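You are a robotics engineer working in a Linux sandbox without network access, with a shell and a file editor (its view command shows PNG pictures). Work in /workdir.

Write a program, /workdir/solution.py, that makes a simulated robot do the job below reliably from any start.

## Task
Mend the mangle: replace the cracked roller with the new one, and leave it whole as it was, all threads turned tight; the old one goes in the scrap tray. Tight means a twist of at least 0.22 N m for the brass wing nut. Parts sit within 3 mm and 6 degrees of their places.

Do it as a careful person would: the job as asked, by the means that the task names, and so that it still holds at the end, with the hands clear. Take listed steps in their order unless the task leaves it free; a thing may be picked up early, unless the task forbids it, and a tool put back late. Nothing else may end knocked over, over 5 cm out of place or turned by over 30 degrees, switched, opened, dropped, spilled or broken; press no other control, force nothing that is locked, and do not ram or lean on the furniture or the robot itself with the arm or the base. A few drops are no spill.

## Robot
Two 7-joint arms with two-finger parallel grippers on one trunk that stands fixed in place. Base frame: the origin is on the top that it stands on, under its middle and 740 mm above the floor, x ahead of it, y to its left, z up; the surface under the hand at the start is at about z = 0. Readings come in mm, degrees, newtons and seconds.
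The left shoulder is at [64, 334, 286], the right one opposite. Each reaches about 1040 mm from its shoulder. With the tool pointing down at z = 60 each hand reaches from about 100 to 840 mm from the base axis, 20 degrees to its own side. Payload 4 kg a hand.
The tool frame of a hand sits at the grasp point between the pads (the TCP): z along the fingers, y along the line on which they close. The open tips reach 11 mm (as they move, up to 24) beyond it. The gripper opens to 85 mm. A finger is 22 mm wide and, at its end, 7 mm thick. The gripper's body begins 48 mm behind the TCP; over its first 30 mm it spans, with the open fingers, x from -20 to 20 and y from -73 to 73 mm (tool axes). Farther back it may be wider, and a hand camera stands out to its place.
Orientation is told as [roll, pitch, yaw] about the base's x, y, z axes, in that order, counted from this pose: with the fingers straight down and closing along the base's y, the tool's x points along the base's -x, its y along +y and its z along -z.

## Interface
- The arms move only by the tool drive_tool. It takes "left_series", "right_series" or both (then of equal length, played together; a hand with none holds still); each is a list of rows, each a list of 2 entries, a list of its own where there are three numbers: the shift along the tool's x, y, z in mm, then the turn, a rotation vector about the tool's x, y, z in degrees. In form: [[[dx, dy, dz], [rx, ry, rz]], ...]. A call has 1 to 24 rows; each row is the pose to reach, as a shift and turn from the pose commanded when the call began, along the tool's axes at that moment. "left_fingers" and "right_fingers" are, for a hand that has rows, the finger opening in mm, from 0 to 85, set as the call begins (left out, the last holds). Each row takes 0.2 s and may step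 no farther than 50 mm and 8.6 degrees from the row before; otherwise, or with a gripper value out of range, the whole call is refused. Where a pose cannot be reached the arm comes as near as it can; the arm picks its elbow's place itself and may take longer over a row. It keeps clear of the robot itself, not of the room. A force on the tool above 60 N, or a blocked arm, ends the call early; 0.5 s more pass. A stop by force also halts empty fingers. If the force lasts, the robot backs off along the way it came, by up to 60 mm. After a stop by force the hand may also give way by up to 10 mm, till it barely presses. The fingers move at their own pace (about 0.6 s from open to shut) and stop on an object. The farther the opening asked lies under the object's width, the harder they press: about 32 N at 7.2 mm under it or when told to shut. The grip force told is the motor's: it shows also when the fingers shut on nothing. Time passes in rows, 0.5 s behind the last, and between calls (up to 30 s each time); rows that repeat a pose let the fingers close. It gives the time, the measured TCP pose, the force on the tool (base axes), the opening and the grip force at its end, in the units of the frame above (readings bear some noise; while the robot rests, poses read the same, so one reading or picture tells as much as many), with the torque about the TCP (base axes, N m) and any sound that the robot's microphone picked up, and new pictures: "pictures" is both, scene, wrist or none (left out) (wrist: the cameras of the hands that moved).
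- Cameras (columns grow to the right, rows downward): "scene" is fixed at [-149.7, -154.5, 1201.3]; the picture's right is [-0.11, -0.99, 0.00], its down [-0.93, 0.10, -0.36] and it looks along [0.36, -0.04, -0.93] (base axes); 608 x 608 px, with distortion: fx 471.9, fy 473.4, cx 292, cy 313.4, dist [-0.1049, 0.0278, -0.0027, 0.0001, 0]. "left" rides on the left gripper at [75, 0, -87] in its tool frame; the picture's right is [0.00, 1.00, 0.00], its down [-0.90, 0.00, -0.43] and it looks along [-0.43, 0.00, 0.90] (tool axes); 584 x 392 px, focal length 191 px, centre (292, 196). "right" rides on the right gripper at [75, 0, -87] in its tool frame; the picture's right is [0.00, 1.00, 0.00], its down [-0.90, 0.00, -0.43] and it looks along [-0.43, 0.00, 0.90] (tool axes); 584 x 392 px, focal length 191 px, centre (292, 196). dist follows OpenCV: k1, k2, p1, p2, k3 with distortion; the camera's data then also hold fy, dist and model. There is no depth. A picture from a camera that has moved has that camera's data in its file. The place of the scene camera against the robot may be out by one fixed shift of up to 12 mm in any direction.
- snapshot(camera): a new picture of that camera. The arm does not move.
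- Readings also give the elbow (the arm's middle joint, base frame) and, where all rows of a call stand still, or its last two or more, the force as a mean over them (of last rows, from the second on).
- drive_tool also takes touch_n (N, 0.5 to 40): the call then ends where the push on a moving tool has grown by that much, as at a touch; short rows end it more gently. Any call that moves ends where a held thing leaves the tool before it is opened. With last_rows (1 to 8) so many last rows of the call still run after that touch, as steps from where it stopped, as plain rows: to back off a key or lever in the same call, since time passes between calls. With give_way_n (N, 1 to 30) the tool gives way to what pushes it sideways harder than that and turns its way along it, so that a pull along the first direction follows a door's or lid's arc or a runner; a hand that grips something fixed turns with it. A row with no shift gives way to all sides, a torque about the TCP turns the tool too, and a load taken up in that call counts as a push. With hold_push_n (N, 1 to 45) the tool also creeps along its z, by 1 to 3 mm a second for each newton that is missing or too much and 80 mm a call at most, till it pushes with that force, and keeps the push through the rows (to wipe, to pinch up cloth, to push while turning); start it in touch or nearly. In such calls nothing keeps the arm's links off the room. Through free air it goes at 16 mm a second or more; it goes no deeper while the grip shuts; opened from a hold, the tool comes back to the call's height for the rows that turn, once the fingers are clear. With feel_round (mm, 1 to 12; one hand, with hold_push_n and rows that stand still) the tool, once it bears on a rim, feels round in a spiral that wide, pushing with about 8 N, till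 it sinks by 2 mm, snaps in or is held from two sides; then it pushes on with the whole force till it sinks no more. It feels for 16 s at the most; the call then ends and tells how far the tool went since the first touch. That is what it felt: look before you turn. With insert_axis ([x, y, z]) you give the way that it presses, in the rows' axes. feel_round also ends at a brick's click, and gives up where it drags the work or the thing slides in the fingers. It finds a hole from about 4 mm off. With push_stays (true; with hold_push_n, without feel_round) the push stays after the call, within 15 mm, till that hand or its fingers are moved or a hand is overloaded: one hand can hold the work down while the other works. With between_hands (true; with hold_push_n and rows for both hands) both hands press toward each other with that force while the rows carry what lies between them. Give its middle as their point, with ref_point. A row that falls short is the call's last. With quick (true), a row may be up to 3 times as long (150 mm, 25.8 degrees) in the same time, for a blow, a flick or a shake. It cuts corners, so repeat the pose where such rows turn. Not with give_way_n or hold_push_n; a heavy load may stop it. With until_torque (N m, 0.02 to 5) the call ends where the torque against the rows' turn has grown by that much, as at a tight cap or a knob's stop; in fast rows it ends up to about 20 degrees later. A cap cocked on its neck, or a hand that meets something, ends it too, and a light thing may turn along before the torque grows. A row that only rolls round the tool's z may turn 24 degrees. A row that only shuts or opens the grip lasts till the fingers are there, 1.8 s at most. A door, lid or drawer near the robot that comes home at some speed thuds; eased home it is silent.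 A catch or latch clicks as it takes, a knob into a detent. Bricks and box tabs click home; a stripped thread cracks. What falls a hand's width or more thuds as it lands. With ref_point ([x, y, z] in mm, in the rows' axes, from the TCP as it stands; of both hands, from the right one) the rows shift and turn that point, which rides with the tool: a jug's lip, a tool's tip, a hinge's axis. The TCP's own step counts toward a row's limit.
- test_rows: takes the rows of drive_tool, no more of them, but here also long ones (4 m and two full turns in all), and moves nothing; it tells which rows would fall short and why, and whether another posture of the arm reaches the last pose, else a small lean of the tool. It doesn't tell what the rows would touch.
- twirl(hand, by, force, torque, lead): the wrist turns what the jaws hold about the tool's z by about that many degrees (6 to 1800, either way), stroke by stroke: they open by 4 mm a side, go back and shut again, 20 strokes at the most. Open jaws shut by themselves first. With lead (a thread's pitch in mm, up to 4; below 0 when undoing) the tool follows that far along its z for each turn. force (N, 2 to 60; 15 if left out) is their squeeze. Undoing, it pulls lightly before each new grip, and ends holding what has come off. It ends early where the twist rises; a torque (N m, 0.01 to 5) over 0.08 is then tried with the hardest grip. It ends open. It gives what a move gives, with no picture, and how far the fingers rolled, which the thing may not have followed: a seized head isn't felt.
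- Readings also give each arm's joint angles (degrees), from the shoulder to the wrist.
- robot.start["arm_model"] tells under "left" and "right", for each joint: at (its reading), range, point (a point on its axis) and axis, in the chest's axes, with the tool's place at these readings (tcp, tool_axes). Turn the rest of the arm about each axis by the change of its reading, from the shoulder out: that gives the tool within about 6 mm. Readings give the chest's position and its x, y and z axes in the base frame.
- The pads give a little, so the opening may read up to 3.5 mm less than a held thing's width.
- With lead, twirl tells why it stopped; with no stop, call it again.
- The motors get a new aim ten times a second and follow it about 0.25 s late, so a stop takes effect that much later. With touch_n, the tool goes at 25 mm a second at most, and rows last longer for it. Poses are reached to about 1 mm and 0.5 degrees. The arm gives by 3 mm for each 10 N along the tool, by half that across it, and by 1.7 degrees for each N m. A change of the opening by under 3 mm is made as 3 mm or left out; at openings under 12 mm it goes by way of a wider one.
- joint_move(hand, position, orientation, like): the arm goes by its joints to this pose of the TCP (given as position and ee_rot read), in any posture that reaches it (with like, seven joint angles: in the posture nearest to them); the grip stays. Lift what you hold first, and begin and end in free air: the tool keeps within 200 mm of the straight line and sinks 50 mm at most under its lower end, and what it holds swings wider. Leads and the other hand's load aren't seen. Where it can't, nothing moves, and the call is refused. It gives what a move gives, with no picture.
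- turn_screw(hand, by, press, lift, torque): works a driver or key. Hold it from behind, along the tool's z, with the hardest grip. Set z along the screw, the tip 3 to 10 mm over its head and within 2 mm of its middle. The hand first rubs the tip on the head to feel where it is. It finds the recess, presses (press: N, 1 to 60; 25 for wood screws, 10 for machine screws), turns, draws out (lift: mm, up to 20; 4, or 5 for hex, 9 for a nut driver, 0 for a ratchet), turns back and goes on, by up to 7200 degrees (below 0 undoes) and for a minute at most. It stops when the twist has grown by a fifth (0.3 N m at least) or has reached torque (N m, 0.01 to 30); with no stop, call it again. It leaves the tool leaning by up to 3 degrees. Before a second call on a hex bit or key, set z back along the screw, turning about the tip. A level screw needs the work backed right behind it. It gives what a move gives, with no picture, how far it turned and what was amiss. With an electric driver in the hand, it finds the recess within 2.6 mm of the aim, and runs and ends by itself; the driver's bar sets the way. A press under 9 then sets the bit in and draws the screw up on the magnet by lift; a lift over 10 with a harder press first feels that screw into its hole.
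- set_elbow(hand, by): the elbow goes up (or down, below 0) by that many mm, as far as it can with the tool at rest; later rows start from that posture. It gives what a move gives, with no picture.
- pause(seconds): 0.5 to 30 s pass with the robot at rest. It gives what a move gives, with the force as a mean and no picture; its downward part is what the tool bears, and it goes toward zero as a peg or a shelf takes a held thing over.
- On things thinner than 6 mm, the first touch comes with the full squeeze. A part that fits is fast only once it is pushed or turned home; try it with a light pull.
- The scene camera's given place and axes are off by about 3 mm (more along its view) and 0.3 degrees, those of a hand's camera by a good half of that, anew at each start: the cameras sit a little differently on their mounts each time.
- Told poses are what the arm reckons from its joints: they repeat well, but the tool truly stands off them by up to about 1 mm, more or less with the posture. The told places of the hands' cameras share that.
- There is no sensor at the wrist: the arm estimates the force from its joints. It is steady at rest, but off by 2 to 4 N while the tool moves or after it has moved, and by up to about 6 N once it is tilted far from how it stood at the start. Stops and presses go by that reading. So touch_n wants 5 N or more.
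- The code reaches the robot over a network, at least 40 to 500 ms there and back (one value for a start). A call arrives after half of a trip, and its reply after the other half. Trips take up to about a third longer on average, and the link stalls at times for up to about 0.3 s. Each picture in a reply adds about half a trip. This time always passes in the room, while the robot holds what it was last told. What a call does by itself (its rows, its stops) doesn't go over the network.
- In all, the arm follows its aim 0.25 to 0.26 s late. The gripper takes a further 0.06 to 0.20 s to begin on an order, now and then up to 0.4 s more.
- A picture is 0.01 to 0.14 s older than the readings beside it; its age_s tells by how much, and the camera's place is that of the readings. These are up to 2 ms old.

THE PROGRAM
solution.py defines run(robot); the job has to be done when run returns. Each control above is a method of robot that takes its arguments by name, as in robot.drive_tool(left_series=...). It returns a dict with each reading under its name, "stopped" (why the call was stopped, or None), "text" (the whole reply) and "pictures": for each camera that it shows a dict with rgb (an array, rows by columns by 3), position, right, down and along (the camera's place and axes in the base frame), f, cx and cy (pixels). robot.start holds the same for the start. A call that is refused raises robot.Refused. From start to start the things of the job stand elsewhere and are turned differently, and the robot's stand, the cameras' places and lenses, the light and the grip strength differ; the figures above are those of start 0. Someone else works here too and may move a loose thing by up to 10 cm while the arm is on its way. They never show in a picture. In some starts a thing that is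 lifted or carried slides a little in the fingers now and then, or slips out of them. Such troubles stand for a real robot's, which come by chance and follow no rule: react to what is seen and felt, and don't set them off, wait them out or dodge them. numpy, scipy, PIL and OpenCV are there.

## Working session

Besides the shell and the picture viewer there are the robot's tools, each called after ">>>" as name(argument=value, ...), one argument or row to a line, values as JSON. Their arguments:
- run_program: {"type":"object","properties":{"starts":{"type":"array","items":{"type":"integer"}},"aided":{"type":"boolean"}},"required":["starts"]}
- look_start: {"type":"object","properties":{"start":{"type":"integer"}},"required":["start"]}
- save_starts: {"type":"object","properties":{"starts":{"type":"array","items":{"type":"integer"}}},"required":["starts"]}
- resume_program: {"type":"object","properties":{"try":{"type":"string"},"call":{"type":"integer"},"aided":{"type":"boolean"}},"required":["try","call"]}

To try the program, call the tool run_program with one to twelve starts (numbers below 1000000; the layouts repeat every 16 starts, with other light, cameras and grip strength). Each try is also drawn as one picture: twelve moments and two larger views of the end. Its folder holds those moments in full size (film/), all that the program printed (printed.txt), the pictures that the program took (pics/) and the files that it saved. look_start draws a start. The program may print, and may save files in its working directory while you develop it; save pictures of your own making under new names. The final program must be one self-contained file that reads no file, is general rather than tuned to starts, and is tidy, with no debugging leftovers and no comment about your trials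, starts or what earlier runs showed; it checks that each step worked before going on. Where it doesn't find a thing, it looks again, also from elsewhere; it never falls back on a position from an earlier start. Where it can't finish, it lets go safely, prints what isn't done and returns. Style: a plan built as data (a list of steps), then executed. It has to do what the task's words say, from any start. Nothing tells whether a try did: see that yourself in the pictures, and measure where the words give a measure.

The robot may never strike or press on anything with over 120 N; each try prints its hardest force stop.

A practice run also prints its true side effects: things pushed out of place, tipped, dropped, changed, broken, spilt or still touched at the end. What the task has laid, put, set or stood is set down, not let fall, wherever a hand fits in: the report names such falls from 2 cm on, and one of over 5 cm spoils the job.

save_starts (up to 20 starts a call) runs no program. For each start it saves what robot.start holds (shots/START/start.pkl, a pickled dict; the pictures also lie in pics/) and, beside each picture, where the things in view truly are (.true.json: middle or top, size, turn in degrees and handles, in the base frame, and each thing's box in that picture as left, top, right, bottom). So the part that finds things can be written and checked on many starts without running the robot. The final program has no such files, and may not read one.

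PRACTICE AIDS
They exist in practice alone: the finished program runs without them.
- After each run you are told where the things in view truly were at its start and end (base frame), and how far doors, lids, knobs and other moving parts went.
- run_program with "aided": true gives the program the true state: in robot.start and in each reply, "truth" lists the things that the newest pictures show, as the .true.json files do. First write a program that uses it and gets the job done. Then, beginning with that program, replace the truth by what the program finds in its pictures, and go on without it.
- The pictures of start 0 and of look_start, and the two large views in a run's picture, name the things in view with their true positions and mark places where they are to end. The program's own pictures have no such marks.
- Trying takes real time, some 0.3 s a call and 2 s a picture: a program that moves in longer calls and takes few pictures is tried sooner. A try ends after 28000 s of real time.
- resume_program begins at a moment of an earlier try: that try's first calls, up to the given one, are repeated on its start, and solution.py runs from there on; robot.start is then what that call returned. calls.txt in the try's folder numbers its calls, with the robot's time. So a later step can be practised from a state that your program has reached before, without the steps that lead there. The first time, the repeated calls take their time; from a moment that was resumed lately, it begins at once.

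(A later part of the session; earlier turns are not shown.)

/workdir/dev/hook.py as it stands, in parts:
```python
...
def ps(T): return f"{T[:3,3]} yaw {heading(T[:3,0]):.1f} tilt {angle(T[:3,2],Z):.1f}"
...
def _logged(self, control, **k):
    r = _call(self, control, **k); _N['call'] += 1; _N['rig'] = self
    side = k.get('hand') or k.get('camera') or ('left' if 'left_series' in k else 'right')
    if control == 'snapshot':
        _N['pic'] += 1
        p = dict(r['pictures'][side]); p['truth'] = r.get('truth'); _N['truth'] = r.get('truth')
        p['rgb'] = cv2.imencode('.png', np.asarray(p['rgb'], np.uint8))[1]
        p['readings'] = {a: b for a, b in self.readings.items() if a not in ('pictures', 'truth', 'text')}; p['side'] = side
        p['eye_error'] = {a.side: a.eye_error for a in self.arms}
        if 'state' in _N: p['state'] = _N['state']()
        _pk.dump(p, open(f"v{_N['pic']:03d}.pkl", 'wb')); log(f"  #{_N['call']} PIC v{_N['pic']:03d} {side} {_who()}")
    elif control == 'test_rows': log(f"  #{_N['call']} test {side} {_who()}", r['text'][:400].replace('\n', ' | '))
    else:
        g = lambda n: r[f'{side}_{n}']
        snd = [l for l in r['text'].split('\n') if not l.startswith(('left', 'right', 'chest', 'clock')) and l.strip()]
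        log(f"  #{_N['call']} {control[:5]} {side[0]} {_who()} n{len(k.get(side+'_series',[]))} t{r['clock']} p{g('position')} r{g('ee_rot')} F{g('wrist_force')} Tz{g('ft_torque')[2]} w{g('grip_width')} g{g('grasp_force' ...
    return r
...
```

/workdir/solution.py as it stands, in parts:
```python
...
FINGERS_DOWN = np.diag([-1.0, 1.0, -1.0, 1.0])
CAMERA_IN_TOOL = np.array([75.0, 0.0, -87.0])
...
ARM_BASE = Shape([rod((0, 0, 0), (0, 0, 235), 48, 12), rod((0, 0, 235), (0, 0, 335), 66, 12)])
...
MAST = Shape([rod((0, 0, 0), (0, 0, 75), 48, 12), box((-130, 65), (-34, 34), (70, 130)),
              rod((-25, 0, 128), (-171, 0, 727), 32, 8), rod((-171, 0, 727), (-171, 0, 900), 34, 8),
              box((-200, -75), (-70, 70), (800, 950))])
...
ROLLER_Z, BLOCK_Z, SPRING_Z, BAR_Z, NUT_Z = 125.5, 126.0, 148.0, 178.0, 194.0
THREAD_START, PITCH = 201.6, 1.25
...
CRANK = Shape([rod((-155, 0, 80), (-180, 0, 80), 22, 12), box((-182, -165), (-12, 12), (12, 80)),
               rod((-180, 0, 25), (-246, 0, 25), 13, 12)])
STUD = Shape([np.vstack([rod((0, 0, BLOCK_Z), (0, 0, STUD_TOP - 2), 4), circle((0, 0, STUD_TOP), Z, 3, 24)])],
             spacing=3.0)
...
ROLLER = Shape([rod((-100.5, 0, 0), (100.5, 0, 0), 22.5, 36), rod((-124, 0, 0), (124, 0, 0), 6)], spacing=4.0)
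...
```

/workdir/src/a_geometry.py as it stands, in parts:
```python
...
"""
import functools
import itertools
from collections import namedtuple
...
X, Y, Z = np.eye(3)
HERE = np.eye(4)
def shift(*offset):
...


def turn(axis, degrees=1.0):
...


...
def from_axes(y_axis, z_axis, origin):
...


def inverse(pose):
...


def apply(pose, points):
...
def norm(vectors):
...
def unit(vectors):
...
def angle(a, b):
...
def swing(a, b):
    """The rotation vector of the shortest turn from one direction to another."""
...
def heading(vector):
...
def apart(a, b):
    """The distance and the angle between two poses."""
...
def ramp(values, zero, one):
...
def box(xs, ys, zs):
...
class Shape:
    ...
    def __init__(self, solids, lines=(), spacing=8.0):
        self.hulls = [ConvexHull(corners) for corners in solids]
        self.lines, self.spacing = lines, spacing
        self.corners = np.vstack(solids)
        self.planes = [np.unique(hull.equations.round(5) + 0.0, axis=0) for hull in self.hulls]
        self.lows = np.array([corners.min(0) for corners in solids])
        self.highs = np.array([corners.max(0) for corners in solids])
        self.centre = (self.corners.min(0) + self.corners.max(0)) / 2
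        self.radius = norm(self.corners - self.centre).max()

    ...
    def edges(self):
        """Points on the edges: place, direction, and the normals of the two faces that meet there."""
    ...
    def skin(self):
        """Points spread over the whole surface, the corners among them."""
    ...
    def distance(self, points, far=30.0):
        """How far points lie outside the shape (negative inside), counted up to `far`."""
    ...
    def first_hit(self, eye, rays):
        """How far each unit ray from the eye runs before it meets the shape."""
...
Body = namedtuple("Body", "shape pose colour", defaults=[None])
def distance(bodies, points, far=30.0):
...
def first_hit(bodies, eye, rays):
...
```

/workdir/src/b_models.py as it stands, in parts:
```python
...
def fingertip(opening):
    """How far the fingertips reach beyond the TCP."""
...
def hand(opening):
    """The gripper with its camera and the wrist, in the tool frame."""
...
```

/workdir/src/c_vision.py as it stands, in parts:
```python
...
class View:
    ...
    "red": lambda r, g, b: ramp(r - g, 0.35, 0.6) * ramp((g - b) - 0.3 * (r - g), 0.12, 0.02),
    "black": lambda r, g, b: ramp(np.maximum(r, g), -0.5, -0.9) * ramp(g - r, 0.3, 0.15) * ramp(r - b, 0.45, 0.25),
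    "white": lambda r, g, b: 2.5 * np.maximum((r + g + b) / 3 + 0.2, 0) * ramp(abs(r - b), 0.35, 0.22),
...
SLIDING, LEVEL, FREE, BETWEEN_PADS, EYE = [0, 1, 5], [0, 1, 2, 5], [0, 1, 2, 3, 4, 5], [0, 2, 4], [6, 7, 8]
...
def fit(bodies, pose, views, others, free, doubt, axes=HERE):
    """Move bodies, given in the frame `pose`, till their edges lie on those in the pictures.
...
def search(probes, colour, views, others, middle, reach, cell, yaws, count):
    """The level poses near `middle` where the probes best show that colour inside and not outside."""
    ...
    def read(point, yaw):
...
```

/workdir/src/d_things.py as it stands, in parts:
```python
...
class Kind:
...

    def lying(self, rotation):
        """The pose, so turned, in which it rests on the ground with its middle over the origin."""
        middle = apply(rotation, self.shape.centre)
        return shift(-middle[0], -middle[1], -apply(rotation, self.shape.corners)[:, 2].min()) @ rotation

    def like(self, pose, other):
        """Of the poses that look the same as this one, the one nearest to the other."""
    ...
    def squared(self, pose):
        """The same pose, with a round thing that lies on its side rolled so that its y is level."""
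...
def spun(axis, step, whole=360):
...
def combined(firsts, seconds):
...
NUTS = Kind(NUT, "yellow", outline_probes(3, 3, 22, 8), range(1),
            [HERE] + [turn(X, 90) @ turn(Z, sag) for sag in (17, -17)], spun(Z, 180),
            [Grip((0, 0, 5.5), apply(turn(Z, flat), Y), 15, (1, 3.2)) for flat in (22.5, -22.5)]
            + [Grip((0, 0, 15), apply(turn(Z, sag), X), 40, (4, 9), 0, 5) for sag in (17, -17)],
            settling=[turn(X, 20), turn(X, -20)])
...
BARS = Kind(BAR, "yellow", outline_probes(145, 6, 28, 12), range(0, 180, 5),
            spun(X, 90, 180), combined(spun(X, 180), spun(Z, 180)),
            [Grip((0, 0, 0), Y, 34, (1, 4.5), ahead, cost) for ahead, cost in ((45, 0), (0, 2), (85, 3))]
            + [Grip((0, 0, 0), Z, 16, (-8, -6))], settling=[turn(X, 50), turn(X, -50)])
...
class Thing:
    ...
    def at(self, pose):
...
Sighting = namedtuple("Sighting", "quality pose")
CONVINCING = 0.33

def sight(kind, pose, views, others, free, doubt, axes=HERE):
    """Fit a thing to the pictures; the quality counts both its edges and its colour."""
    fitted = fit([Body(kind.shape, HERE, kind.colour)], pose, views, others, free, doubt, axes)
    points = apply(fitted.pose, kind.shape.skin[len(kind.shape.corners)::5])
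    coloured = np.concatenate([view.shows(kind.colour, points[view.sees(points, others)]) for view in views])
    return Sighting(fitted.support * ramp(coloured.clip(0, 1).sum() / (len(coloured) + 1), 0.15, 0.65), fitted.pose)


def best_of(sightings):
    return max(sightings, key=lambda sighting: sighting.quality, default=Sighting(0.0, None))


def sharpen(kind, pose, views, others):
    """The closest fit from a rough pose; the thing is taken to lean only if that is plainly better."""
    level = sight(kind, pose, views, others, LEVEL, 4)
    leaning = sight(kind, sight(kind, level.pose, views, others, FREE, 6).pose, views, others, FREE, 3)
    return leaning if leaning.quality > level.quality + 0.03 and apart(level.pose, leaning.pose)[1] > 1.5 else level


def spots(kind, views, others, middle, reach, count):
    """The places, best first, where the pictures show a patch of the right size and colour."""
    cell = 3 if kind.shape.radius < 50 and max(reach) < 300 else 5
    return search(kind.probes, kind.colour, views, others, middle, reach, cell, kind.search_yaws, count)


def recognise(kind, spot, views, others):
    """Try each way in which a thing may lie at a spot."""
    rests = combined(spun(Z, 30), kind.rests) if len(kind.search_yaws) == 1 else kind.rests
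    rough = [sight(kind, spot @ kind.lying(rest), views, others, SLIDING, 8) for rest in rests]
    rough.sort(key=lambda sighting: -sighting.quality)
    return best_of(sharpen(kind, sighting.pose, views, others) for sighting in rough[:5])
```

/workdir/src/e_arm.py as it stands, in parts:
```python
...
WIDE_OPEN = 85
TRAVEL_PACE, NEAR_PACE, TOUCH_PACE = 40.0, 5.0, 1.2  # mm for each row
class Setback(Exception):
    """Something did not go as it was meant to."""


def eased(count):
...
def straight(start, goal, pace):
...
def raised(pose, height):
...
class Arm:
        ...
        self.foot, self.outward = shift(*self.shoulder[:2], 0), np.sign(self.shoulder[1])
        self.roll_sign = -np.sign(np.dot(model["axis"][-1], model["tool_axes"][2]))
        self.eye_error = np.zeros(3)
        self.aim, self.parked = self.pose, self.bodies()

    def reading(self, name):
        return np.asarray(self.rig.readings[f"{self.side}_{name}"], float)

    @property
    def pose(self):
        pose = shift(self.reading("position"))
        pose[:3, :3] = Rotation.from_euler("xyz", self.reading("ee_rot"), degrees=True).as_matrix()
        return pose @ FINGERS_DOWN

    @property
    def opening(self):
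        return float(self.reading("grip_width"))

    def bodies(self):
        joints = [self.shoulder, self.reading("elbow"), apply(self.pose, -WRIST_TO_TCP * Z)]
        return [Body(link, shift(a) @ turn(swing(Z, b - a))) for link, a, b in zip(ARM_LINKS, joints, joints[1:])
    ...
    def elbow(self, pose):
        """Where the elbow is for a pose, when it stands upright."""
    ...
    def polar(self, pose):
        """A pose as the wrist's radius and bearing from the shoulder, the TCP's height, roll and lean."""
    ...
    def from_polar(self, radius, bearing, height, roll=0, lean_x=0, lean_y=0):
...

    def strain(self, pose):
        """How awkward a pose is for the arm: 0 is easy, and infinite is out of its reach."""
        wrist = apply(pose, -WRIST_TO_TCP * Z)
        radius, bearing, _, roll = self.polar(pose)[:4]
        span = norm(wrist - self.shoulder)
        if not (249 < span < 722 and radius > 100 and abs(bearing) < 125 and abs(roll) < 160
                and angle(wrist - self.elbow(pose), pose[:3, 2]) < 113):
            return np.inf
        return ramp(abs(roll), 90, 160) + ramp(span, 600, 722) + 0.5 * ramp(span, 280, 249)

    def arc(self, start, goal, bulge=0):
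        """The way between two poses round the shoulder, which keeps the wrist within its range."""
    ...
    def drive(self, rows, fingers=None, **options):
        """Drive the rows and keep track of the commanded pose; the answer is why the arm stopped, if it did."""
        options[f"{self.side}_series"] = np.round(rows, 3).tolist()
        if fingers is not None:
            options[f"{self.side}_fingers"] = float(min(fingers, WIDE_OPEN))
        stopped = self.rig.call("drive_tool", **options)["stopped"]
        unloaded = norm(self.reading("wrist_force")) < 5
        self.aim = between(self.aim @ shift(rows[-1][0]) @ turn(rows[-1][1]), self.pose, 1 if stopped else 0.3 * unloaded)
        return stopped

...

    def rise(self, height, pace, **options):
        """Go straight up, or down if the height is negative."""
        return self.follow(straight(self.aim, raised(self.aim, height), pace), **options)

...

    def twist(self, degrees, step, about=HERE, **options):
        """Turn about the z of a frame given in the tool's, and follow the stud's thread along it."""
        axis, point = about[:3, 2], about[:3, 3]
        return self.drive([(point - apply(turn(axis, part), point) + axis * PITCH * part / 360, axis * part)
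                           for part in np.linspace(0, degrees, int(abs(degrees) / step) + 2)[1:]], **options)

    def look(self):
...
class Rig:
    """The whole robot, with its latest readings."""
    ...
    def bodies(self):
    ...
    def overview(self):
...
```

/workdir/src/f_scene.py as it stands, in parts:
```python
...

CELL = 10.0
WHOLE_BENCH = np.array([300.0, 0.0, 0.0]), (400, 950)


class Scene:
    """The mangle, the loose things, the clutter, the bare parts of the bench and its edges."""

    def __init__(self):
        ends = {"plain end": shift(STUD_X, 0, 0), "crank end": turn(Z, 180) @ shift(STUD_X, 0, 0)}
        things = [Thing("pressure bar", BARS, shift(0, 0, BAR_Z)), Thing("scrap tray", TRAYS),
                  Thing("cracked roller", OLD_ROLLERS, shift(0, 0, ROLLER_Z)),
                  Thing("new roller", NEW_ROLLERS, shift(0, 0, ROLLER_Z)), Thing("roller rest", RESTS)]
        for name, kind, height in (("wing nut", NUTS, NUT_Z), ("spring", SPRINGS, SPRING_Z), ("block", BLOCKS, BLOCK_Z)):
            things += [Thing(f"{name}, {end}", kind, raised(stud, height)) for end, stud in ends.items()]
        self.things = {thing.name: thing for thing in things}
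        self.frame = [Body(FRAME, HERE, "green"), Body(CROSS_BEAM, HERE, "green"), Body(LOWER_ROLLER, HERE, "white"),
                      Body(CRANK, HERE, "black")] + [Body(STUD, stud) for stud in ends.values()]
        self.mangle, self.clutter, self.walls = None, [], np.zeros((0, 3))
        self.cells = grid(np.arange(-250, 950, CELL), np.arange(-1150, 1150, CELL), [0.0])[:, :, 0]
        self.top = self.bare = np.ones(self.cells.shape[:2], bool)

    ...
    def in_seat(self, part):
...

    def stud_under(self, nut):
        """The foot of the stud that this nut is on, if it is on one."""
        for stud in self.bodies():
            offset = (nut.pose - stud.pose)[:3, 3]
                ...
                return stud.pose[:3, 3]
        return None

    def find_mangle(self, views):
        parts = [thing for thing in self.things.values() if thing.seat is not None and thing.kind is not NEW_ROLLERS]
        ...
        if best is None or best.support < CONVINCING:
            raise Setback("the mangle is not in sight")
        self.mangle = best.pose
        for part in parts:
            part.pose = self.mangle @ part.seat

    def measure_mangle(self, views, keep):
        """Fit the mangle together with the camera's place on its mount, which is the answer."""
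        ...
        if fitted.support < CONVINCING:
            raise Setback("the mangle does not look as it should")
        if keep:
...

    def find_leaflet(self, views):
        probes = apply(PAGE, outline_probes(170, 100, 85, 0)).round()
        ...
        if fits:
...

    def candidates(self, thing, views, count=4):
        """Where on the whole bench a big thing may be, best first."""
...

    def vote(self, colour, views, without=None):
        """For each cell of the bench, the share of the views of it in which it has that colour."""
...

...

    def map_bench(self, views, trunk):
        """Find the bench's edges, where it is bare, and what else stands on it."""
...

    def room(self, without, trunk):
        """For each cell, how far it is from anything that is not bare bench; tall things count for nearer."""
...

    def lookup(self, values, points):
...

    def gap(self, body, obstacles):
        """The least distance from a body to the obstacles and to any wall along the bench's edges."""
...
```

View /workdir/dev/a.png

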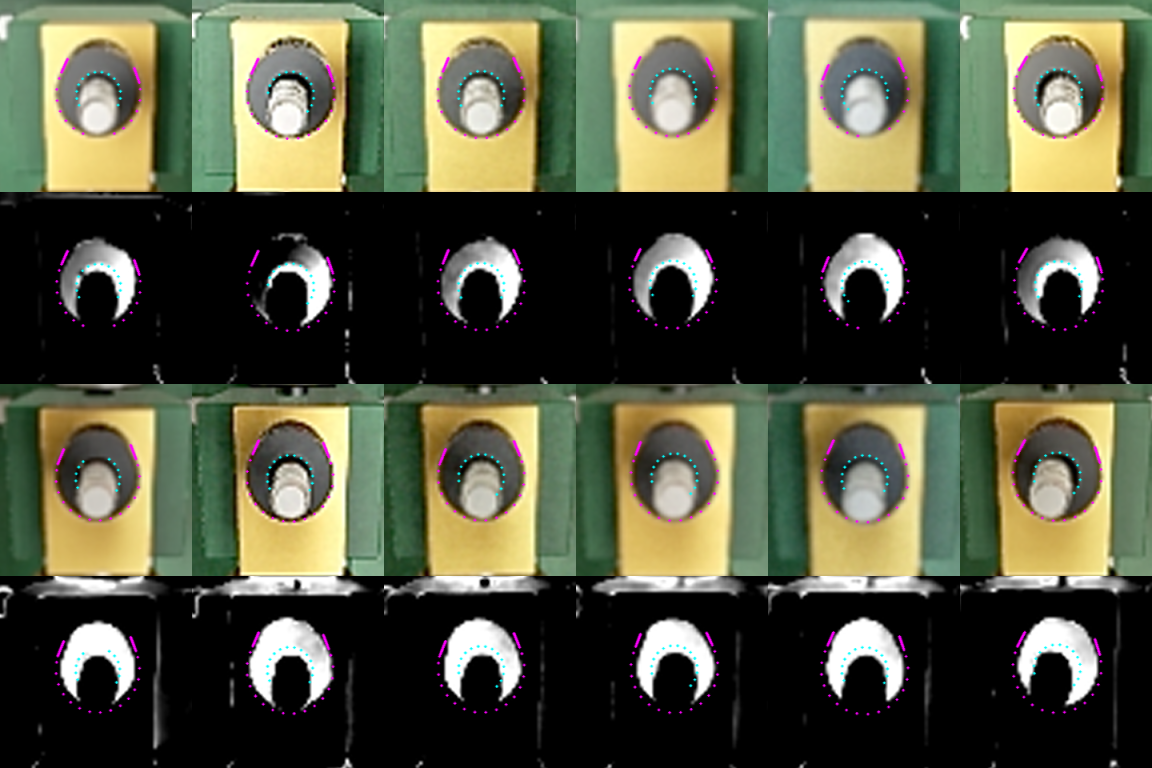

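```bash
cd /workdir; python - <<'E'
p='src/a_geometry.py'; s=open(p).read()
s=s.replace('''        self.corners = np.vstack(solids)
''','''        self.corners = np.vstack(solids)
        self.core = np.vstack([share * solid + (1 - share) * solid.mean(0) for solid in solids for share in (0.55, 0.75)])
''')
open(p,'w').write(s)
p='src/d_things.py'; s=open(p).read()
s=s.replace("kind.shape.skin[len(kind.shape.corners)::5]","kind.shape.core")
open(p,'w').write(s)
p='src/c_vision.py'; s=open(p).read()
s=s.replace("ramp(np.maximum(r, g), -0.5, -0.9)","ramp(np.maximum(r, g), -0.3, -0.7)")
open(p,'w').write(s)

p='src/f_scene.py'; s=open(p).read()
a=s.index('    def stud_under('); b=s.index('    def find_mangle')
s=s[:a]+'''    def stud_under(self, part, pose):
        """The stud that a nut in this pose sits on, if any."""
        for stud in self.bodies():
            offset = (pose - stud.pose)[:3, 3]
            if part.kind is NUTS and stud.shape is STUD and norm(offset[:2]) < 4 and offset[2] > BAR_Z and pose[2, 2] > 0.9:
                return stud
        return None

    def ground(self, point, without):
        """The point below this one where something would come to rest."""
        return point - min(first_hit(self.bodies(without), point, -Z[None])[0], point[2]) * Z

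'''+s[b:]
a=s.index('    def measure_mangle('); b=s.index('    def find_leaflet')
s=s[:a]+'''    def measure_mangle(self, views, free, doubt):
        """Fit the mangle with the parts that are on it; the answer is how far the camera is off its mount."""
        things = [thing for thing in self.things.values() if thing.pose is not None]
        parts = [part for part in things if part.seat is not None and self.in_seat(part)]
        fixed = [body for body in self.frame if body.shape is not CRANK]
        fitted = fit(fixed, self.mangle, views, [thing.at(thing.pose) for thing in things], free, doubt)
        if fitted.support < CONVINCING:
            return None
        for part in parts:
            part.pose = fitted.pose @ inverse(self.mangle) @ part.pose
        self.mangle = fitted.pose
        return fitted.eye_error

'''+s[b:]
a=s.index('    def candidates('); b=s.index('    def vote(')
s=s[:a]+'''    def spots(self, thing, views, middle, reach, count):
        """The places, best first, where the pictures show a patch of a thing's size and colour."""
        kind, others = thing.kind, self.bodies(thing)
        areas = [(middle * [1, 1, 0], reach)]
        if kind.small:
            areas += [(self.mangle[:3, 3] + level * Z, (170, 170)) for level in LEDGES]
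        found = []
        for centre, half in areas:
            cell = 3 if kind.small and max(half) < 350 else 5
            for score, spot in search(kind.probes, kind.colour, views, others, centre, half, cell, kind.search_yaws, count):
                step = self.ground(spot[:3, 3] + 12 * Z, thing)[2] - centre[2]
                if abs(step) < 11:
                    found.append(Sighting(score, raised(spot, step)))
        return best_first(found)[:count]

    def candidates(self, thing, views, middle, reach, count):
        """Where a thing may be, best first."""
        found = [(score, recognise(thing.kind, spot, views, self.bodies(thing)))
                 for score, spot in self.spots(thing, views, middle, reach, count)]
        return [sighting for _, sighting in sorted(found, key=lambda pair: -pair[0] - pair[1].quality)]

    def identify(self, thing, guess, views):
        """Find a thing in close pictures, where it is guessed to be or near there."""
        kind, others = thing.kind, self.bodies(thing)
        spins = spun(Z, 30, 180) if kind is NUTS else [HERE]
        best = best_of(sharpen(kind, guess @ spin, views, others) for spin in spins)
        if best.quality < PLAIN:
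            seats = [] if thing.seat is None else [self.mangle @ thing.seat @ spin for spin in spins]
            other = best_of(self.candidates(thing, views, guess[:3, 3], (130, 130), 2)
                            + [sharpen(kind, seat, views, others) for seat in seats])
            if other.quality > best.quality + 0.05:
                best = other
        if best.quality >= CONVINCING:
            thing.pose = kind.like(best.pose, guess)
        return best.quality >= CONVINCING

'''+s[b:]
a=s.index('    def gap(')
s=s[:a]+'''    def gap(self, bodies, obstacles, floor):
        """The least distance from the bodies to the obstacles, the floor and any wall along the bench's edges."""
        points = np.vstack([apply(body.pose, body.shape.skin) for body in bodies])
        studs = np.vstack([apply(stud.pose, STUD.skin[::3]) for stud in obstacles if stud.shape is STUD])
        return min(distance(obstacles, points).min(), distance(bodies, studs).min(), points[:, 2].min() - floor,
                   -(points[:, :2] @ self.walls[:, :2].T + self.walls[:, 2]).max())


'''
s=s.replace('''CELL = 10.0
''','''CELL = 10.0
LEDGES = (40, 126, 148, 194)
''')
open(p,'w').write(s)

p='src/d_things.py'; s=open(p).read()
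a=s.index('def spots('); b=s.index('def recognise')
s=s[:a]+s[b:]
s=s.replace('''def best_of(sightings):
    return max(sightings, key=lambda sighting: sighting.quality, default=Sighting(0.0, None))
''','''def best_first(sightings):
    return sorted(sightings, key=lambda sighting: -sighting.quality)


def best_of(sightings):
    return best_first([*sightings, Sighting(0.0, None)])[0]
''')
s=s.replace('''    rough.sort(key=lambda sighting: -sighting.quality)
    return best_of(sharpen(kind, sighting.pose, views, others) for sighting in rough[:5])''','''    return best_of(sharpen(kind, sighting.pose, views, others) for sighting in best_first(rough)[:5])''')
s=s.replace("if len(kind.search_yaws) == 1 else","if kind.small else")
s=s.replace("CONVINCING = 0.33","CONVINCING, PLAIN = 0.33, 0.6")
s=s.replace('''    def lying(self''','''    @property
    def small(self):
        return self.shape.radius < 50

    def lying(self''')
s=s.replace('''    leaning = sight(kind, sight(kind, level.pose, views, others, FREE, 6).pose, views, others, FREE, 3)
    return leaning if leaning.quality > level.quality + 0.03 and apart(level.pose, leaning.pose)[1] > 1.5 else level
''','''    leaning = sight(kind, sight(kind, level.pose, views, others, FREE, 6).pose, views, others, FREE, 3)
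    best = leaning if leaning.quality > level.quality + 0.03 and apart(level.pose, leaning.pose)[1] > 1.5 else level
    core = apply(best.pose, kind.shape.core)
    buried = np.mean(np.minimum(distance([body for body in others if body.shape is not STUD], core), core[:, 2]) < -2)
    return best._replace(quality=best.quality * ramp(buried, 0.6, 0.1))
''')
open(p,'w').write(s)
E
cat > src/g_grips.py <<'E'
# ---------------------------------------------------------------- choosing grips and ways

Hold = namedtuple("Hold", "arm part inside width opening")
Hold.__doc__ = "A part in a hand: its pose in the tool frame, and the opening of the fingers on it and round it."

ROOMY, TIGHT = 12.0, 1.0
TRAVEL_FLOOR = 40.0
STROKE_END = 90.0


def cheapest(options, further):
    """The best of some (cost, option) pairs; `further` completes an option and tells what that adds."""
    best = np.inf, None
    for cost, option in sorted(options, key=lambda pair: pair[0]):
        if cost >= best[0] - 0.02:
            break
        extra, whole = further(option)
        if cost + extra < best[0]:
            best = cost + extra, whole
    return best


class Planner:
    """Works out how the hands can look at things, take them and carry them, without moving anything."""

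    def __init__(self, rig, scene):
        self.rig, self.scene = rig, scene
        self.failures = []

    def gap(self, arm, pose, opening, hold=None, floor=TRAVEL_FLOOR, without=None):
        moving = [Body(hand(round(opening)), pose)] + ([hold.part.at(pose @ hold.inside)] if hold else [])
        other = self.rig.other(arm)
        robot = [Body(MAST, HERE), Body(ARM_ROOM, arm.foot), Body(ARM_BASE, other.foot), *other.parked]
        return self.scene.gap(moving, self.scene.bodies(hold.part if hold else without) + robot, floor)

    def effort(self, arm, pose):
        """The cost of a pose as such: the arm's strain, the hand's lean, and whether the like has failed before."""
        failed = sum(who is arm and np.all(np.less(apart(pose, where), (25, 8))) for who, where in self.failures)
        return arm.strain(pose) + angle(pose[:3, 2], -Z) / 20 + 2 * failed

    def crowding(self, hold, pose):
        """The cost of the open hand's way down to a part and up again; on a stud it has to swing round, too."""
        arm, part = hold.arm, hold.part
        poses = [raised(pose, height) for height in (0, 12, 30, 55, 90, 130, 175, 225) if pose[2, 3] + height < 310]
        if self.scene.stud_under(part, pose @ hold.inside):
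            radius, bearing, height, roll, *lean = arm.polar(pose)
            if norm(lean) > 5 or abs(roll) > STROKE_END + 15:
                return np.inf
            poses += [arm.from_polar(radius, bearing, height, share * STROKE_END) for share in (-1, -0.5, 0, 0.5, 1)]
        gap = np.inf
        for pose in poses:
            gap = min(gap, self.gap(arm, pose, hold.opening, floor=-ROOMY, without=part))
            if gap < TIGHT or np.isinf(arm.strain(pose)):
                return np.inf
        body = apply(poses[0], hand(hold.width).corners)
        return np.inf if body[:, 2].min() < 0.5 else 2 * ramp(gap, 7, TIGHT)

    def holds(self, part):
        """Every way to close the fingers on a part where it lies, each with its cost."""
        kind = part.kind
        lying = kind.squared(part.pose)
        underside = apply(lying, kind.shape.corners)[:, 2].min()
        for grip, sign, tilt in itertools.product(kind.grips, (1, -1), range(-50, 51, 10)):
            across = sign * lying[:3, :3] @ grip.axis
            if abs(across[2]) > 0.45:
                continue
            tips = (from_axes(across, unit(across[2] * across - Z), apply(lying, grip.centre))
                    @ shift(grip.ahead, 0, 0) @ turn(Y, tilt))
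            lowest = apply(tips, box((-11, 11), (-grip.width / 2 - 7, grip.width / 2 + 7), [0]))[:, 2].min()
            depth = min(grip.depths[1], (lowest - max(underside, 0) - TIGHT) / -tips[2, 2])
            if depth < grip.depths[0]:
                continue
            pose = tips @ shift(0, 0, depth - fingertip(grip.width))
            facing = lying if kind.round_about is None else lying @ turn(swing(Y, grip.axis))
            for arm in self.rig.arms:
                cost = grip.cost + self.effort(arm, pose)
                for spare, penalty in ((20, 0), (9, 0.8)):
                    yield cost + penalty, (Hold(arm, part, inverse(pose) @ facing, grip.width, grip.width + spare), pose)

    def landing(self, hold, places):
        """The cost and the hand's pose for setting a held part down at the best of some places."""
        outside = inverse(hold.inside)
        options = [(cost + angle(pose[:3, 2], -Z) / 40, pose) for cost, place in places
                   if (pose := place @ outside)[2, 2] < -0.15]

        def further(pose):
            cost = self.effort(hold.arm, pose)
            if np.isfinite(cost) and self.scene.stud_under(hold.part, pose @ hold.inside):
                cost += abs(hold.arm.polar(pose)[3] - STROKE_END) / 20
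            return (cost if np.isinf(cost) else cost + self.crowding(hold, pose)), pose

        return cheapest(options, further)

    def pick(self, part, places, busy):
        """The best hold, with the hand's pose, by which a part can be taken to one of the places."""
        def further(option):
            cost = self.crowding(*option)
            return (cost if np.isinf(cost) else cost + self.landing(option[0], places)[0]), option

        return cheapest([(cost + 0.4 * (option[0].arm is not busy), option) for cost, option in self.holds(part)], further)[1]

    def clear_above(self, arm, pose, opening, hold=None):
        """The lowest pose over this one from which all the way up is roomy."""
        heights = np.arange(10, max(330 - pose[2, 3], 20), 6)[::-1]
        crowded = (height for height in heights if self.gap(arm, raised(pose, height), opening, hold) < ROOMY + 1)
        return raised(pose, next(crowded, 4) + 6)

    def way(self, arm, goal, opening, hold):
        """The three legs of the lowest clear way to a goal: up, across and down."""
        ends = arm.aim, goal
        needed = min(ROOMY, *[self.gap(arm, raised(end, 150), opening, hold) - 1 for end in ends])
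        for height, bulge in itertools.product(np.arange(min(end[2, 3] for end in ends), 500, 20), (0, 120, -120)):
            up, over = [raised(end, max(height - end[2, 3], 0)) for end in ends]
            across = arm.arc(up, over, bulge)
            if (all(np.isfinite(arm.strain(pose, leeway=1)) for pose in across)
                    and all(self.gap(arm, pose, opening, hold) >= needed for pose in [up, *across])):
                return straight(arm.aim, up, TRAVEL_PACE / 2), across, straight(over, goal, TRAVEL_PACE / 2)
        raise Setback("there is no clear way")

    def viewpoints(self, thing, guess, busy):
        """The arm and two poses from which its camera looks down on a thing from close by."""
        shape = thing.kind.shape
        middle = apply(guess, shape.centre)
        aside, far = 28 + shape.radius / 4, 110 + shape.radius * 0.6
        options = []
        for arm, yaw, extra in itertools.product(self.rig.arms, range(-180, 180, 30), (0, 30, 70, 120, 170, 220)):
            level = shift(middle) @ turn(Z, heading(arm.aim[:, 1]) - 90 + yaw) @ FINGERS_DOWN
            poses = [level @ shift(-CAMERA_IN_TOOL + [20 + 18 * side, aside * side, -far - extra]) for side in (-1, 1)]
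            lengthwise = 0 if thing.kind.small else abs(level[:3, 0] @ guess[:3, 0])
            options.append((abs(yaw) / 180 + extra / 60 + 3 * lengthwise + (arm is not busy)
                            + max(self.effort(arm, pose) for pose in poses), (arm, poses)))

        def further(option):
            arm, poses = option
            eyes = [apply(pose, CAMERA_IN_TOOL) for pose in poses]
            blockers = [body for body in self.scene.bodies(thing) if body.shape is not STUD]
            hidden = sum(first_hit(blockers, eye, unit(middle - eye)[None])[0] < norm(middle - eye) - 30 for eye in eyes)
            roomy = all(self.gap(arm, raised(pose, up), arm.opening) > ROOMY + 3 for pose in poses for up in (0, 60, 120))
            return (2 * hidden if roomy else np.inf), option

        return cheapest(options, further)[1]

    def parking(self, arm):
        """A high pose as far out to the arm's own side as the walls allow."""
        poses = [arm.from_polar(200, arm.outward * bearing, 450) for bearing in (70, 45, 20, 0)]
        return next((pose for pose in poses if self.gap(arm, pose, WIDE_OPEN) > 25), poses[-1])


# ---------------------------------------------------------------- places for a part

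@dataclass
class Place:
    """Where a part is to go: the poses that will do, a last look before it lands, and the test afterwards."""
    scene: Scene
    part: Thing

    def look_again(self, view):
        pass

    def slack(self):
        """How far above its expected height the part may come to rest."""
        return 15.0


class Seat(Place):
    def poses(self):
        seat = self.scene.mangle @ self.part.seat
        if self.part.kind is NUTS:
            return [(0, raised(seat, THREAD_START - NUT_Z) @ spin) for spin in spun(Z, 15)]
        return [(0, seat @ twin) for twin in ([HERE] if self.part.kind is BARS else self.part.kind.twins)]

    def look_again(self, view):
        self.scene.measure_mangle([view], ACROSS, 1.5)

    def slack(self):
        return 2.4 if self.part.kind is NUTS else 7.0

    def reached(self):
        return self.scene.in_seat(self.part)


class Aside(Place):
    def poses(self):
        """Bare spots near the part's seat; the more upright it stands there, the better."""
        scene, kind = self.scene, self.part.kind
        room, spots = scene.room(self.part), scene.cells[::3, ::3].reshape(-1, 3)
        spots = spots[scene.lookup(room, spots) > 40]
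        remote = norm((spots - (scene.mangle @ self.part.seat)[:3, 3])[:, :2]) / 250
        poses = []
        for rotation in combined(spun(Z, 30), kind.rests + kind.settling):
            lying = kind.lying(turn(Z, heading(scene.mangle[:, 0])) @ rotation)
            free = scene.lookup(room, spots[:, None] + apply(lying, kind.shape.skin[::12])).min(1)
            costs = remote + ramp(free, 60, 35) + np.where(free < 35, np.inf, angle(lying[:3, 2], Z) / 5)
            poses += [(costs[at], shift(spots[at]) @ lying) for at in np.argsort(costs)[[0, 1, 3, 6, 10, 16, 25, 40, 60]]]
        return poses

    def reached(self):
        return apply(self.part.pose, self.part.kind.shape.corners)[:, 2].min() < 5


class ScrapTray(Place):
    def poses(self):
        tray = self.scene.things["scrap tray"].pose
        return [(0, raised(tray, 4) @ twin @ self.part.kind.lying(HERE)) for twin in spun(Z, 180)]

    def look_again(self, view):
        tray = self.scene.things["scrap tray"]
        if not self.scene.identify(tray, tray.pose, [view]):
            raise Setback("the scrap tray is no longer there")

    def reached(self):
        inside = apply(inverse(self.scene.things["scrap tray"].pose) @ self.part.pose, ROLLER.corners)
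        return np.all(abs(inside) < [150, 50, 56])


E
cat > src/h_job.py <<'E'
# ---------------------------------------------------------------- the skills

ATTEMPTS = 8
TIGHT_TORQUE = 0.55  # N m as read; the reading is rough, so this is well above the 0.22 asked for
NUT_SWING_OPENING = 52
SURVEYS = [[(300, 0, 0), (200, 25, -20), (330, 50, 0)], [(200, -15, -20), (350, 25, 0), (280, 75, 0)]]


class Job:
    """The skills that the plan's steps call on."""

    def __init__(self, robot):
        self.rig = Rig(robot)
        self.scene = Scene(self.rig.trunk)
        self.planner = Planner(self.rig, self.scene)
        self.arm = None
        self.hold = None

    # -- moving about

    def travel(self, arm, goal, opening=None):
        if self.arm is not arm:
            self.park()
        self.arm = arm
        up, across, down = self.planner.way(arm, goal, max(opening or 0, arm.opening), self.hold)
        for leg, fingers in ((up, None), (across, opening), (down, None)):
            if leg is across or apart(arm.aim, leg[-1])[0] > 1:
                arm.run(leg, fingers=fingers)

    def park(self):
        if self.arm:
            self.travel(self.arm, self.planner.parking(self.arm))
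            self.arm.parked, self.arm = self.arm.bodies(), None

    # -- looking

    def look_around(self, stations):
        """Pictures from high above the bench; a station is a radius, an inward bearing and a lean."""
        self.park()
        arms = sorted(self.rig.arms, key=lambda arm: arm.outward * arm.pose[1, 3])
        views = [arm.look() for arm in arms]
        for arm in arms:
            arm.swing_to(arm.from_polar(200, 0, 450))
        views.append(self.rig.overview())
        for arm in arms:
            for radius, bearing, lean in stations:
                arm.swing_to(arm.from_polar(radius, -arm.outward * bearing, 380, lean_y=lean))
                views.append(arm.look())
            arm.swing_to(arm.from_polar(200, 0, 450))
            arm.parked = arm.bodies()
        return views

    def park_both(self):
        for self.arm in self.rig.arms:
            self.park()

    def survey(self):
        scene, views = self.scene, []
        for stations in SURVEYS:
            views += self.look_around(stations)
            if scene.find_mangle(views):
                break
        else:
            raise Setback("the mangle is nowhere to be seen")
        scene.find_leaflet(views)
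        for thing in scene.things.values():
            if thing.pose is None:
                thing.pose = next((found.pose for found in scene.candidates(thing, views, *WHOLE_BENCH, 4)), None)
        scene.map_bench(views)
        self.park_both()

    def measure(self):
        """Look at the studs from opposite sides, which shows both where they are and how each camera sits."""
        studs = [body.pose[:3, 3] for body in self.scene.bodies() if body.shape is STUD]
        for arm in sorted(self.rig.arms, key=lambda arm: -norm(arm.shoulder - self.scene.mangle[:3, 3])):
            views = []
            for side, stud in itertools.product(spun(Z, 180), studs):
                pose = (shift(stud + 345 * Z) @ turn(Z, heading(stud - arm.shoulder) + 90) @ side @ FINGERS_DOWN
                        @ shift(20 * X - CAMERA_IN_TOOL))
                if np.isfinite(arm.strain(pose)) and self.planner.gap(arm, pose, arm.opening) > ROOMY:
                    self.travel(arm, pose)
                    views.append(arm.look())
            eye_error = self.scene.measure_mangle(views, SLIDING + EYE, 6)
            if eye_error is not None:
                arm.eye_error = eye_error
        if eye_error is None:
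            raise Setback("the mangle does not look as it should")

    def guesses(self, thing):
        """Where to look for a thing: where it was, then round about there, then all over the bench."""
        if thing.pose is not None:
            last, views = thing.pose, []
            yield last
            for side in spun(Z, 90):
                point = apply(shift(*last[:2, 3], 0) @ turn(Z, 45) @ side, [140, 0, 200])
                views += self.inspect(thing, shift(point), count=1)
            yield from (found.pose for found in self.scene.candidates(thing, views, last[:3, 3], (300, 300), 3))
        for stations in SURVEYS:
            views = self.look_around(stations)
            self.park_both()
            yield from (found.pose for found in self.scene.candidates(thing, views, *WHOLE_BENCH, 5))

    def inspect(self, thing, guess, count=2):
        arm, poses = self.planner.viewpoints(thing, guess, self.arm) or (None, [])
        views = []
        for pose in poses[:count]:
            self.travel(arm, pose)
            views.append(arm.look())
        return views

    def locate(self, name):
        thing = self.scene.things[name]
        for guess in self.guesses(thing):
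            views = self.inspect(thing, guess)
            if views and self.scene.identify(thing, guess, views):
                return
        raise Lost(f"the {name} is nowhere to be seen")

    # -- wing nuts

    def grip_nut_again(self, hold, stud, height, degrees):
        """Open the fingers, turn the hand back, and shut them on the nut's boss at this height."""
        arm = hold.arm
        arm.fingers(NUT_SWING_OPENING)
        if stopped := arm.twist(degrees, 23):
            raise Setback(stopped)
        over = shift(*stud.pose[:2, 3], height + NUT_GRIP_HEIGHT) @ turn(Z, heading(arm.aim[:, 1]) - 90) @ FINGERS_DOWN
        arm.run([over])
        self.shut(hold)

    def unscrew(self, hold, stud):
        arm, height = hold.arm, NUT_Z
        for _ in range(24):
            degrees = max(STROKE_END - arm.polar(arm.aim)[3], 0)
            if stopped := arm.twist(-degrees, 20):
                raise Setback(stopped)
            height = min(height + PITCH * degrees / 360, THREAD_START)
            rest = arm.aim
            arm.run([raised(rest, 4)] * 2)
            if arm.pose[2, 3] > rest[2, 3] + 2.8 and arm.reading("wrist_force")[2] > -6:
                return
            arm.run([rest])
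            self.grip_nut_again(hold, stud, height, 180)
        raise Setback("the nut does not come off")

    def screw_on(self, hold, stud):
        arm, height = hold.arm, THREAD_START
        arm.run([raised(arm.aim, -0.7)])
        about = inverse(arm.aim) @ shift(*stud.pose[:2, 3], height) @ FINGERS_DOWN
        for _ in range(40):
            before = arm.polar(arm.aim)[3]
            if before < 10 - STROKE_END:
                self.grip_nut_again(hold, stud, height, -180)
                about = HERE
                continue
            step = 20 if about is HERE and height > NUT_Z + 2 else 8
            resisted = arm.twist(min(before + STROKE_END, 190), step, about, until_torque=0.45)
            height = max(height - PITCH * (before - arm.polar(arm.aim)[3]) / 360, NUT_Z)
            if resisted and self.tighten(arm):
                if height > NUT_Z + 2:
                    raise Setback("the nut binds before it is down")
                return
        raise Setback("the nut does not become tight")

    @staticmethod
    def tighten(arm):
        """Go on in small steps, reading the twist at rest; the answer is whether the nut became tight."""
        torques = [0.0]
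        for _ in range(12):
            arm.twist(3, 2)
            torques.append(arm.reading("ft_torque")[2])
            if np.mean(torques[-2:]) > TIGHT_TORQUE:
                return True
        return False

    # -- taking and setting down

    @staticmethod
    def holding(hold):
        return abs(hold.arm.opening - hold.width) < 3.5

    def shut(self, hold):
        hold.arm.fingers(0)
        if not self.holding(hold):
            raise Setback(f"the fingers shut to {hold.arm.opening:.0f} mm, not {hold.width} mm")

    def withdraw(self, hold):
        """Open the fingers and go straight up."""
        arm, self.hold = hold.arm, None
        arm.fingers(max(hold.opening, arm.opening + 4))
        arm.rise((self.planner.clear_above(arm, arm.aim, arm.opening) - arm.aim)[2, 3], 2 * NEAR_PACE)

    def take(self, hold, pose):
        arm, part = hold.arm, hold.part
        self.travel(arm, self.planner.clear_above(arm, pose, hold.opening), hold.opening)
        try:
            arm.run(straight(arm.aim, pose, NEAR_PACE), touch_n=10)
            self.shut(hold)
            if stud := self.scene.stud_under(part, part.pose):
                self.unscrew(hold, stud)
            arm.run(straight(arm.aim, self.planner.clear_above(arm, arm.aim, hold.width, hold), NEAR_PACE), touch_n=25)
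        except Setback:
            self.planner.failures.append((arm, pose))
            if self.holding(hold):
                arm.rise((pose - arm.aim)[2, 3], 2 * TOUCH_PACE, touch_n=8)
            self.withdraw(hold)
            raise
        self.hold = hold

    def check_hold(self, view):
        """See how the part sits in the fingers; it counts as having slid only if that fits plainly better."""
        arm, part, inside = self.hold[:3]
        kind, others, tool = part.kind, self.scene.bodies(part), arm.pose
        if not self.holding(self.hold):
            raise Setback("it has slipped out of the fingers")
        steady = sight(kind, tool @ inside, [view], others, SLIDING, kind.shape.radius / 50, tool)
        pads = tool @ shift(0, 0, 12)
        slid = best_of(sight(kind, raised(pads, -drop) @ turn(Y, pitch) @ inverse(pads) @ steady.pose,
                             [view], others, BETWEEN_PADS, 4, tool)
                       for drop in (0, 6) for pitch in (0, 10, -10, 22, -22))
        part.pose = (slid if slid.quality > max(steady.quality + 0.08, CONVINCING) else steady).pose
        self.hold = self.hold._replace(inside=inverse(tool) @ part.pose)

    def hover(self, place):
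        """Carry the part to just above its place; the answer is the hand's pose for when it has landed."""
        hold = self.hold
        pose = self.planner.landing(hold, place.poses())[1]
        if pose is None:
            raise Setback("it cannot be set down from this grip")
        self.travel(hold.arm, self.planner.clear_above(hold.arm, pose, hold.width, hold))
        return pose

    def lower(self, pose):
        """Go down till something is touched, slowest where that is likely; the answer is how far too high."""
        arm = self.hold.arm
        for height, pace in ((max((arm.aim - pose)[2, 3] - 28, 8), TOUCH_PACE), (8, NEAR_PACE), (-18, TOUCH_PACE)):
            if (arm.aim - pose)[2, 3] > height + 1 and arm.rise(height - (arm.aim - pose)[2, 3], pace, touch_n=7):
                break
        if not self.holding(self.hold):
            raise Setback("it has slipped out of the fingers")
        return (arm.pose - pose)[2, 3]

    def put(self, place):
        arm, part = self.hold[:2]
        self.hover(place)
        view = arm.look()
        self.check_hold(view)
        place.look_again(view)
        pose = self.hover(place)
        high = self.lower(pose)
        if high > place.slack() and isinstance(place, Seat):
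            arm.feel_round()
            high = self.lower(pose)
        if high > place.slack():
            self.planner.failures.append((arm, pose))
            arm.rise(20, NEAR_PACE)
            raise Setback(f"it came to rest {high:.0f} mm too high")
        hold, part.pose = self.hold, pose @ self.hold.inside
        try:
            if stud := self.scene.stud_under(part, part.pose):
                self.screw_on(hold, stud)
                part.pose = self.scene.mangle @ part.seat
        finally:
            self.withdraw(hold)

    def let_go(self):
        """After a setback: set down what is still held, and guess where a part went that is not."""
        for _ in range(3):
            if self.hold and self.holding(self.hold):
                with contextlib.suppress(Setback):
                    self.put(Aside(self.scene, self.hold.part))
        if hold := self.hold:
            if self.holding(hold):
                hold.arm.rise(-hold.arm.aim[2, 3], NEAR_PACE, touch_n=8)
            held = hold.arm.pose @ hold.inside
            below = self.scene.ground(held[:3, 3], hold.part)
            hold.part.pose = shift(below) @ turn(Z, heading(held[:, 0])) @ hold.part.kind.lying(HERE)
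            self.withdraw(hold)

    def bring(self, name, kind_of_place):
        """Bring a part to its place, by way of the bench if no grip leads there, and see that it is there."""
        part = self.scene.things[name]
        place = kind_of_place(self.scene, part)
        arrived = False
        for _ in range(ATTEMPTS):
            try:
                self.locate(name)
                if arrived and place.reached():
                    return
                arrived = False
                for stop in (place, Aside(self.scene, part)):
                    if choice := self.planner.pick(part, stop.poses(), self.arm):
                        self.take(*choice)
                        self.put(stop)
                        arrived = stop is place
                        break
                else:
                    raise Setback("no grip reaches it")
            except Setback as setback:
                print(f"Trying again with the {name}: {setback}")
                self.let_go()
        raise Setback(f"the {name} could not be brought to its place")


# ---------------------------------------------------------------- the plan

Step = namedtuple("Step", "words skill arguments", defaults=[()])

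STACK = ["wing nut, plain end", "wing nut, crank end", "pressure bar",
         "spring, plain end", "spring, crank end", "block, plain end", "block, crank end"]
PLAN = [
    Step("survey the bench", Job.survey),
    Step("measure the mangle", Job.measure),
    Step("find the new roller", Job.locate, ["new roller"]),
    *[Step(f"take off the {name}", Job.bring, [name, Aside]) for name in STACK],
    Step("find the scrap tray", Job.locate, ["scrap tray"]),
    Step("lay the cracked roller in the scrap tray", Job.bring, ["cracked roller", ScrapTray]),
    Step("fit the new roller", Job.bring, ["new roller", Seat]),
    *[Step(f"refit the {name}", Job.bring, [name, Seat]) for name in reversed(STACK)],
    Step("take the hands clear", Job.park),
]


def run(robot):
    job = Job(robot)
    for done, step in enumerate(PLAN):
        try:
            step.skill(job, *step.arguments)
        except (Setback, Lost) as reason:
            print(f"Stopped: {reason}. Not done:", "; ".join(step.words for step in PLAN[done:]))
            with contextlib.suppress(Setback):
                job.let_go()
                job.park()
            return
    print("The mangle is mended.")
E
python - <<'E'
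p='/workdir/src/e_arm.py'; s=open(p).read()
s=s.replace('''    """Something did not go as it was meant to."""

''','''    """Something did not go as it was meant to, but may at another try."""


class Lost(Exception):
    """A thing cannot be found anywhere."""

''',1)
s=s.replace('''    def strain(self, pose):''','''    def strain(self, pose, leeway=0):''')
s=s.replace('''        if not (249 < span < 722 and radius > 100 and abs(bearing) < 125 and abs(roll) < 160
                and angle(wrist - self.elbow(pose), pose[:3, 2]) < 113):
            return np.inf
''','''        if (min(span - 250, 722 - span, radius - 105, 125 - abs(bearing), 155 - abs(roll)) < -leeway
                or angle(wrist - self.elbow(pose), pose[:3, 2]) > 112 + leeway):
            return np.inf
''')
s=s.replace('''    def rise(self''','''    def swing_to(self, goal):
        self.run(self.arc(self.aim, goal))

    def rise(self''')
s=s.replace('''    def twist(self''','''    def feel_round(self):
        """Rub the held part round on what it has met, till it finds its way down."""
        self.drive(np.zeros((3, 2, 3)), hold_push_n=8, feel_round=5, insert_axis=(-self.aim[2, :3]).tolist())
        self.aim = self.pose

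    def twist(self''')
open(p,'w').write(s)
p='/workdir/src/g_grips.py'; s=open(p).read(); s=s.replace("leeway=1","leeway=4"); open(p,'w').write(s)
p='/workdir/src/a_geometry.py'; s=open(p).read(); s=s.replace("import functools\n","import contextlib\nimport functools\n"); open(p,'w').write(s)
p='/workdir/src/h_job.py'; s=open(p).read(); s=s.replace("NUT_SWING_OPENING = 52","NUT_SWING_OPENING, NUT_GRIP_HEIGHT = 52, 26.4"); open(p,'w').write(s)
p='/workdir/src/f_scene.py'; s=open(p).read()
s=s.replace("    def __init__(self):\n","    def __init__(self, trunk):\n        self.trunk = trunk\n")
s=s.replace("def map_bench(self, views, trunk):","def map_bench(self, views):").replace("def room(self, without, trunk):","def room(self, without):").replace(" + trunk"," + self.trunk")
s=s.replace('''            raise Setback("the mangle is not in sight")
        self.mangle = best.pose
        for part in parts:
            part.pose = self.mangle @ part.seat
''','''            return False
        self.mangle = best.pose
        for part in parts:
            part.pose = self.mangle @ part.seat
        return True
''')
open(p,'w').write(s)
E
cat > dev/t_scene.py <<'E'
import sys; sys.path.insert(0,'/workdir/dev')
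from t_search import *
for s in map(int,sys.argv[1:]):
    V=[ld(f'011_start{s}/v{i:03d}') for i in range(1,10)]
    t=time.time(); S=Scene(V[0].rig.trunk)
    S.find_mangle(V); print(s,'M',ps(S.mangle)[:-9],end=' ')
    S.find_leaflet(V)
    for n in ('scrap tray','new roller','roller rest'):
        c=S.candidates(S.things[n],V,*WHOLE_BENCH,4); print(' ',n[:3],[(round(float(q),2),p[:3,3].astype(int).tolist(),int(angle(p[:3,2],Z))) for q,p in c[:2 if 'new' in n else 1]],end='')
        S.things[n].pose=c[0].pose if c else None
    S.map_bench(V); print(' clutter',len(S.clutter),round(time.time()-t,1))
    pickle.dump((S.mangle,{n:t.pose for n,t in S.things.items()},[(None if b.shape is LEAFLET_STAND else b.shape.corners,b.pose) for b in S.clutter],S.walls,S.bare),open(f'/tmp/scene{s}.pkl','wb'))
E
(python dev/t_scene.py 0 1 2 3 4 5 > /tmp/o1 2>&1 & python dev/t_scene.py 7 8 9 11 14 15 >/tmp/o2 2>&1; wait; cat /tmp/o1 /tmp/o2)
```

```text
0 M [ 248.07 -248.33    0.  ] yaw 90.0   scr [(0.3, [170, -607, -4], 5)]  new [(0.46, [237, -58, 21], 0), (0.36, [255, -57, 22], 0)]  rol [(0.59, [205, 75, -2], 0)] clutter 3 11.3
1 M [ 195.26 -198.78    0.  ] yaw 90.1   scr [(0.17, [120, -562, -5], 0)]  new [(0.43, [76, 105, 28], 0), (0.29, [17, 98, 28], 0)]  rol [(0.53, [72, 143, 0], 0)] clutter 3 11.0
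2 M [245.77 149.57   0.  ] yaw 89.9   scr [(0.33, [170, -210, 2], 0)]  new [(0.33, [78, 142, 23], 0), (0.29, [107, 156, 23], 0)]  rol [(0.45, [206, 472, 0], 0)] clutter 3 11.5
3 M [ 246.8  -302.31    0.  ] yaw 90.0   scr [(-0.0, [167, -665, -10], 0)]  new [(0.37, [185, -49, 31], 0), (0.15, [242, -49, 32], 11)]  rol [(0.47, [186, -10, 1], 0)] clutter 3 10.6
4 M [ 243.22 -250.9     0.  ] yaw 89.9   scr [(0.32, [166, -598, 11], 0)]  new [(0.49, [226, 63, 30], 0), (0.26, [260, 75, 30], 0)]  rol [(0.59, [213, 100, 1], 0)] clutter 3 10.7
5 M [ 193.62 -300.11    0.  ] yaw 89.8   scr [(0.49, [114, -662, -2], 0)]  new [(0.46, [205, -14, 31], 0), (0.36, [218, -22, 32], 3)]  rol [(0.0, [218, 18, -7], 4)] clutter 3 10.9
7 M [ 194.71 -202.46    0.  ] yaw 90.1   scr [(0.43, [115, -563, 2], 0)]  new [(0.41, [90, 108, 27], 0), (0.17, [149, 112, 28], 0)]  rol [(0.0, [82, 154, -7], 5)] clutter 3 11.4
8 M [ 195.98 -252.37    0.  ] yaw 89.7   scr [(0.48, [115, -613, 0], 0)]  new [(0.52, [211, -37, 23], 0), (0.43, [226, -35, 24], 0)]  rol [(0.62, [156, 74, 0], 0)] clutter 3 11.2
9 M [ 194.32 -199.68    0.  ] yaw 90.0   scr [(0.38, [118, -561, -1], 0)]  new [(0.34, [201, 0, 20], 0), (0.13, [257, 0, 20], 0)]  rol [(0.52, [153, 127, -1], 0)] clutter 3 10.7
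11 M [245.18 147.79   0.  ] yaw 90.0   scr [(0.41, [169, -214, -1], 0)]  new [(0.48, [333, 285, 21], 0), (0.13, [352, 380, 24], 0)]  rol [(0.58, [206, 474, 0], 0)] clutter 3 10.8
14 M [ 242.98 -248.47    0.  ] yaw 89.8   scr [(0.14, [167, -615, -5], 0)]  new [(0.32, [113, -140, 27], 0), (0.3, [626, 143, 23], 0)]  rol [(0.53, [203, 77, 0], 0)] clutter 3 10.6
15 M [ 244.79 -199.04    0.  ] yaw 90.1   scr [(0.4, [168, -561, 0], 0)]  new [(0.4, [254, 100, 24], 0), (0.21, [299, 80, 24], 0)]  rol [(0.24, [267, 143, -3], 0)] clutter 3 11.0
```

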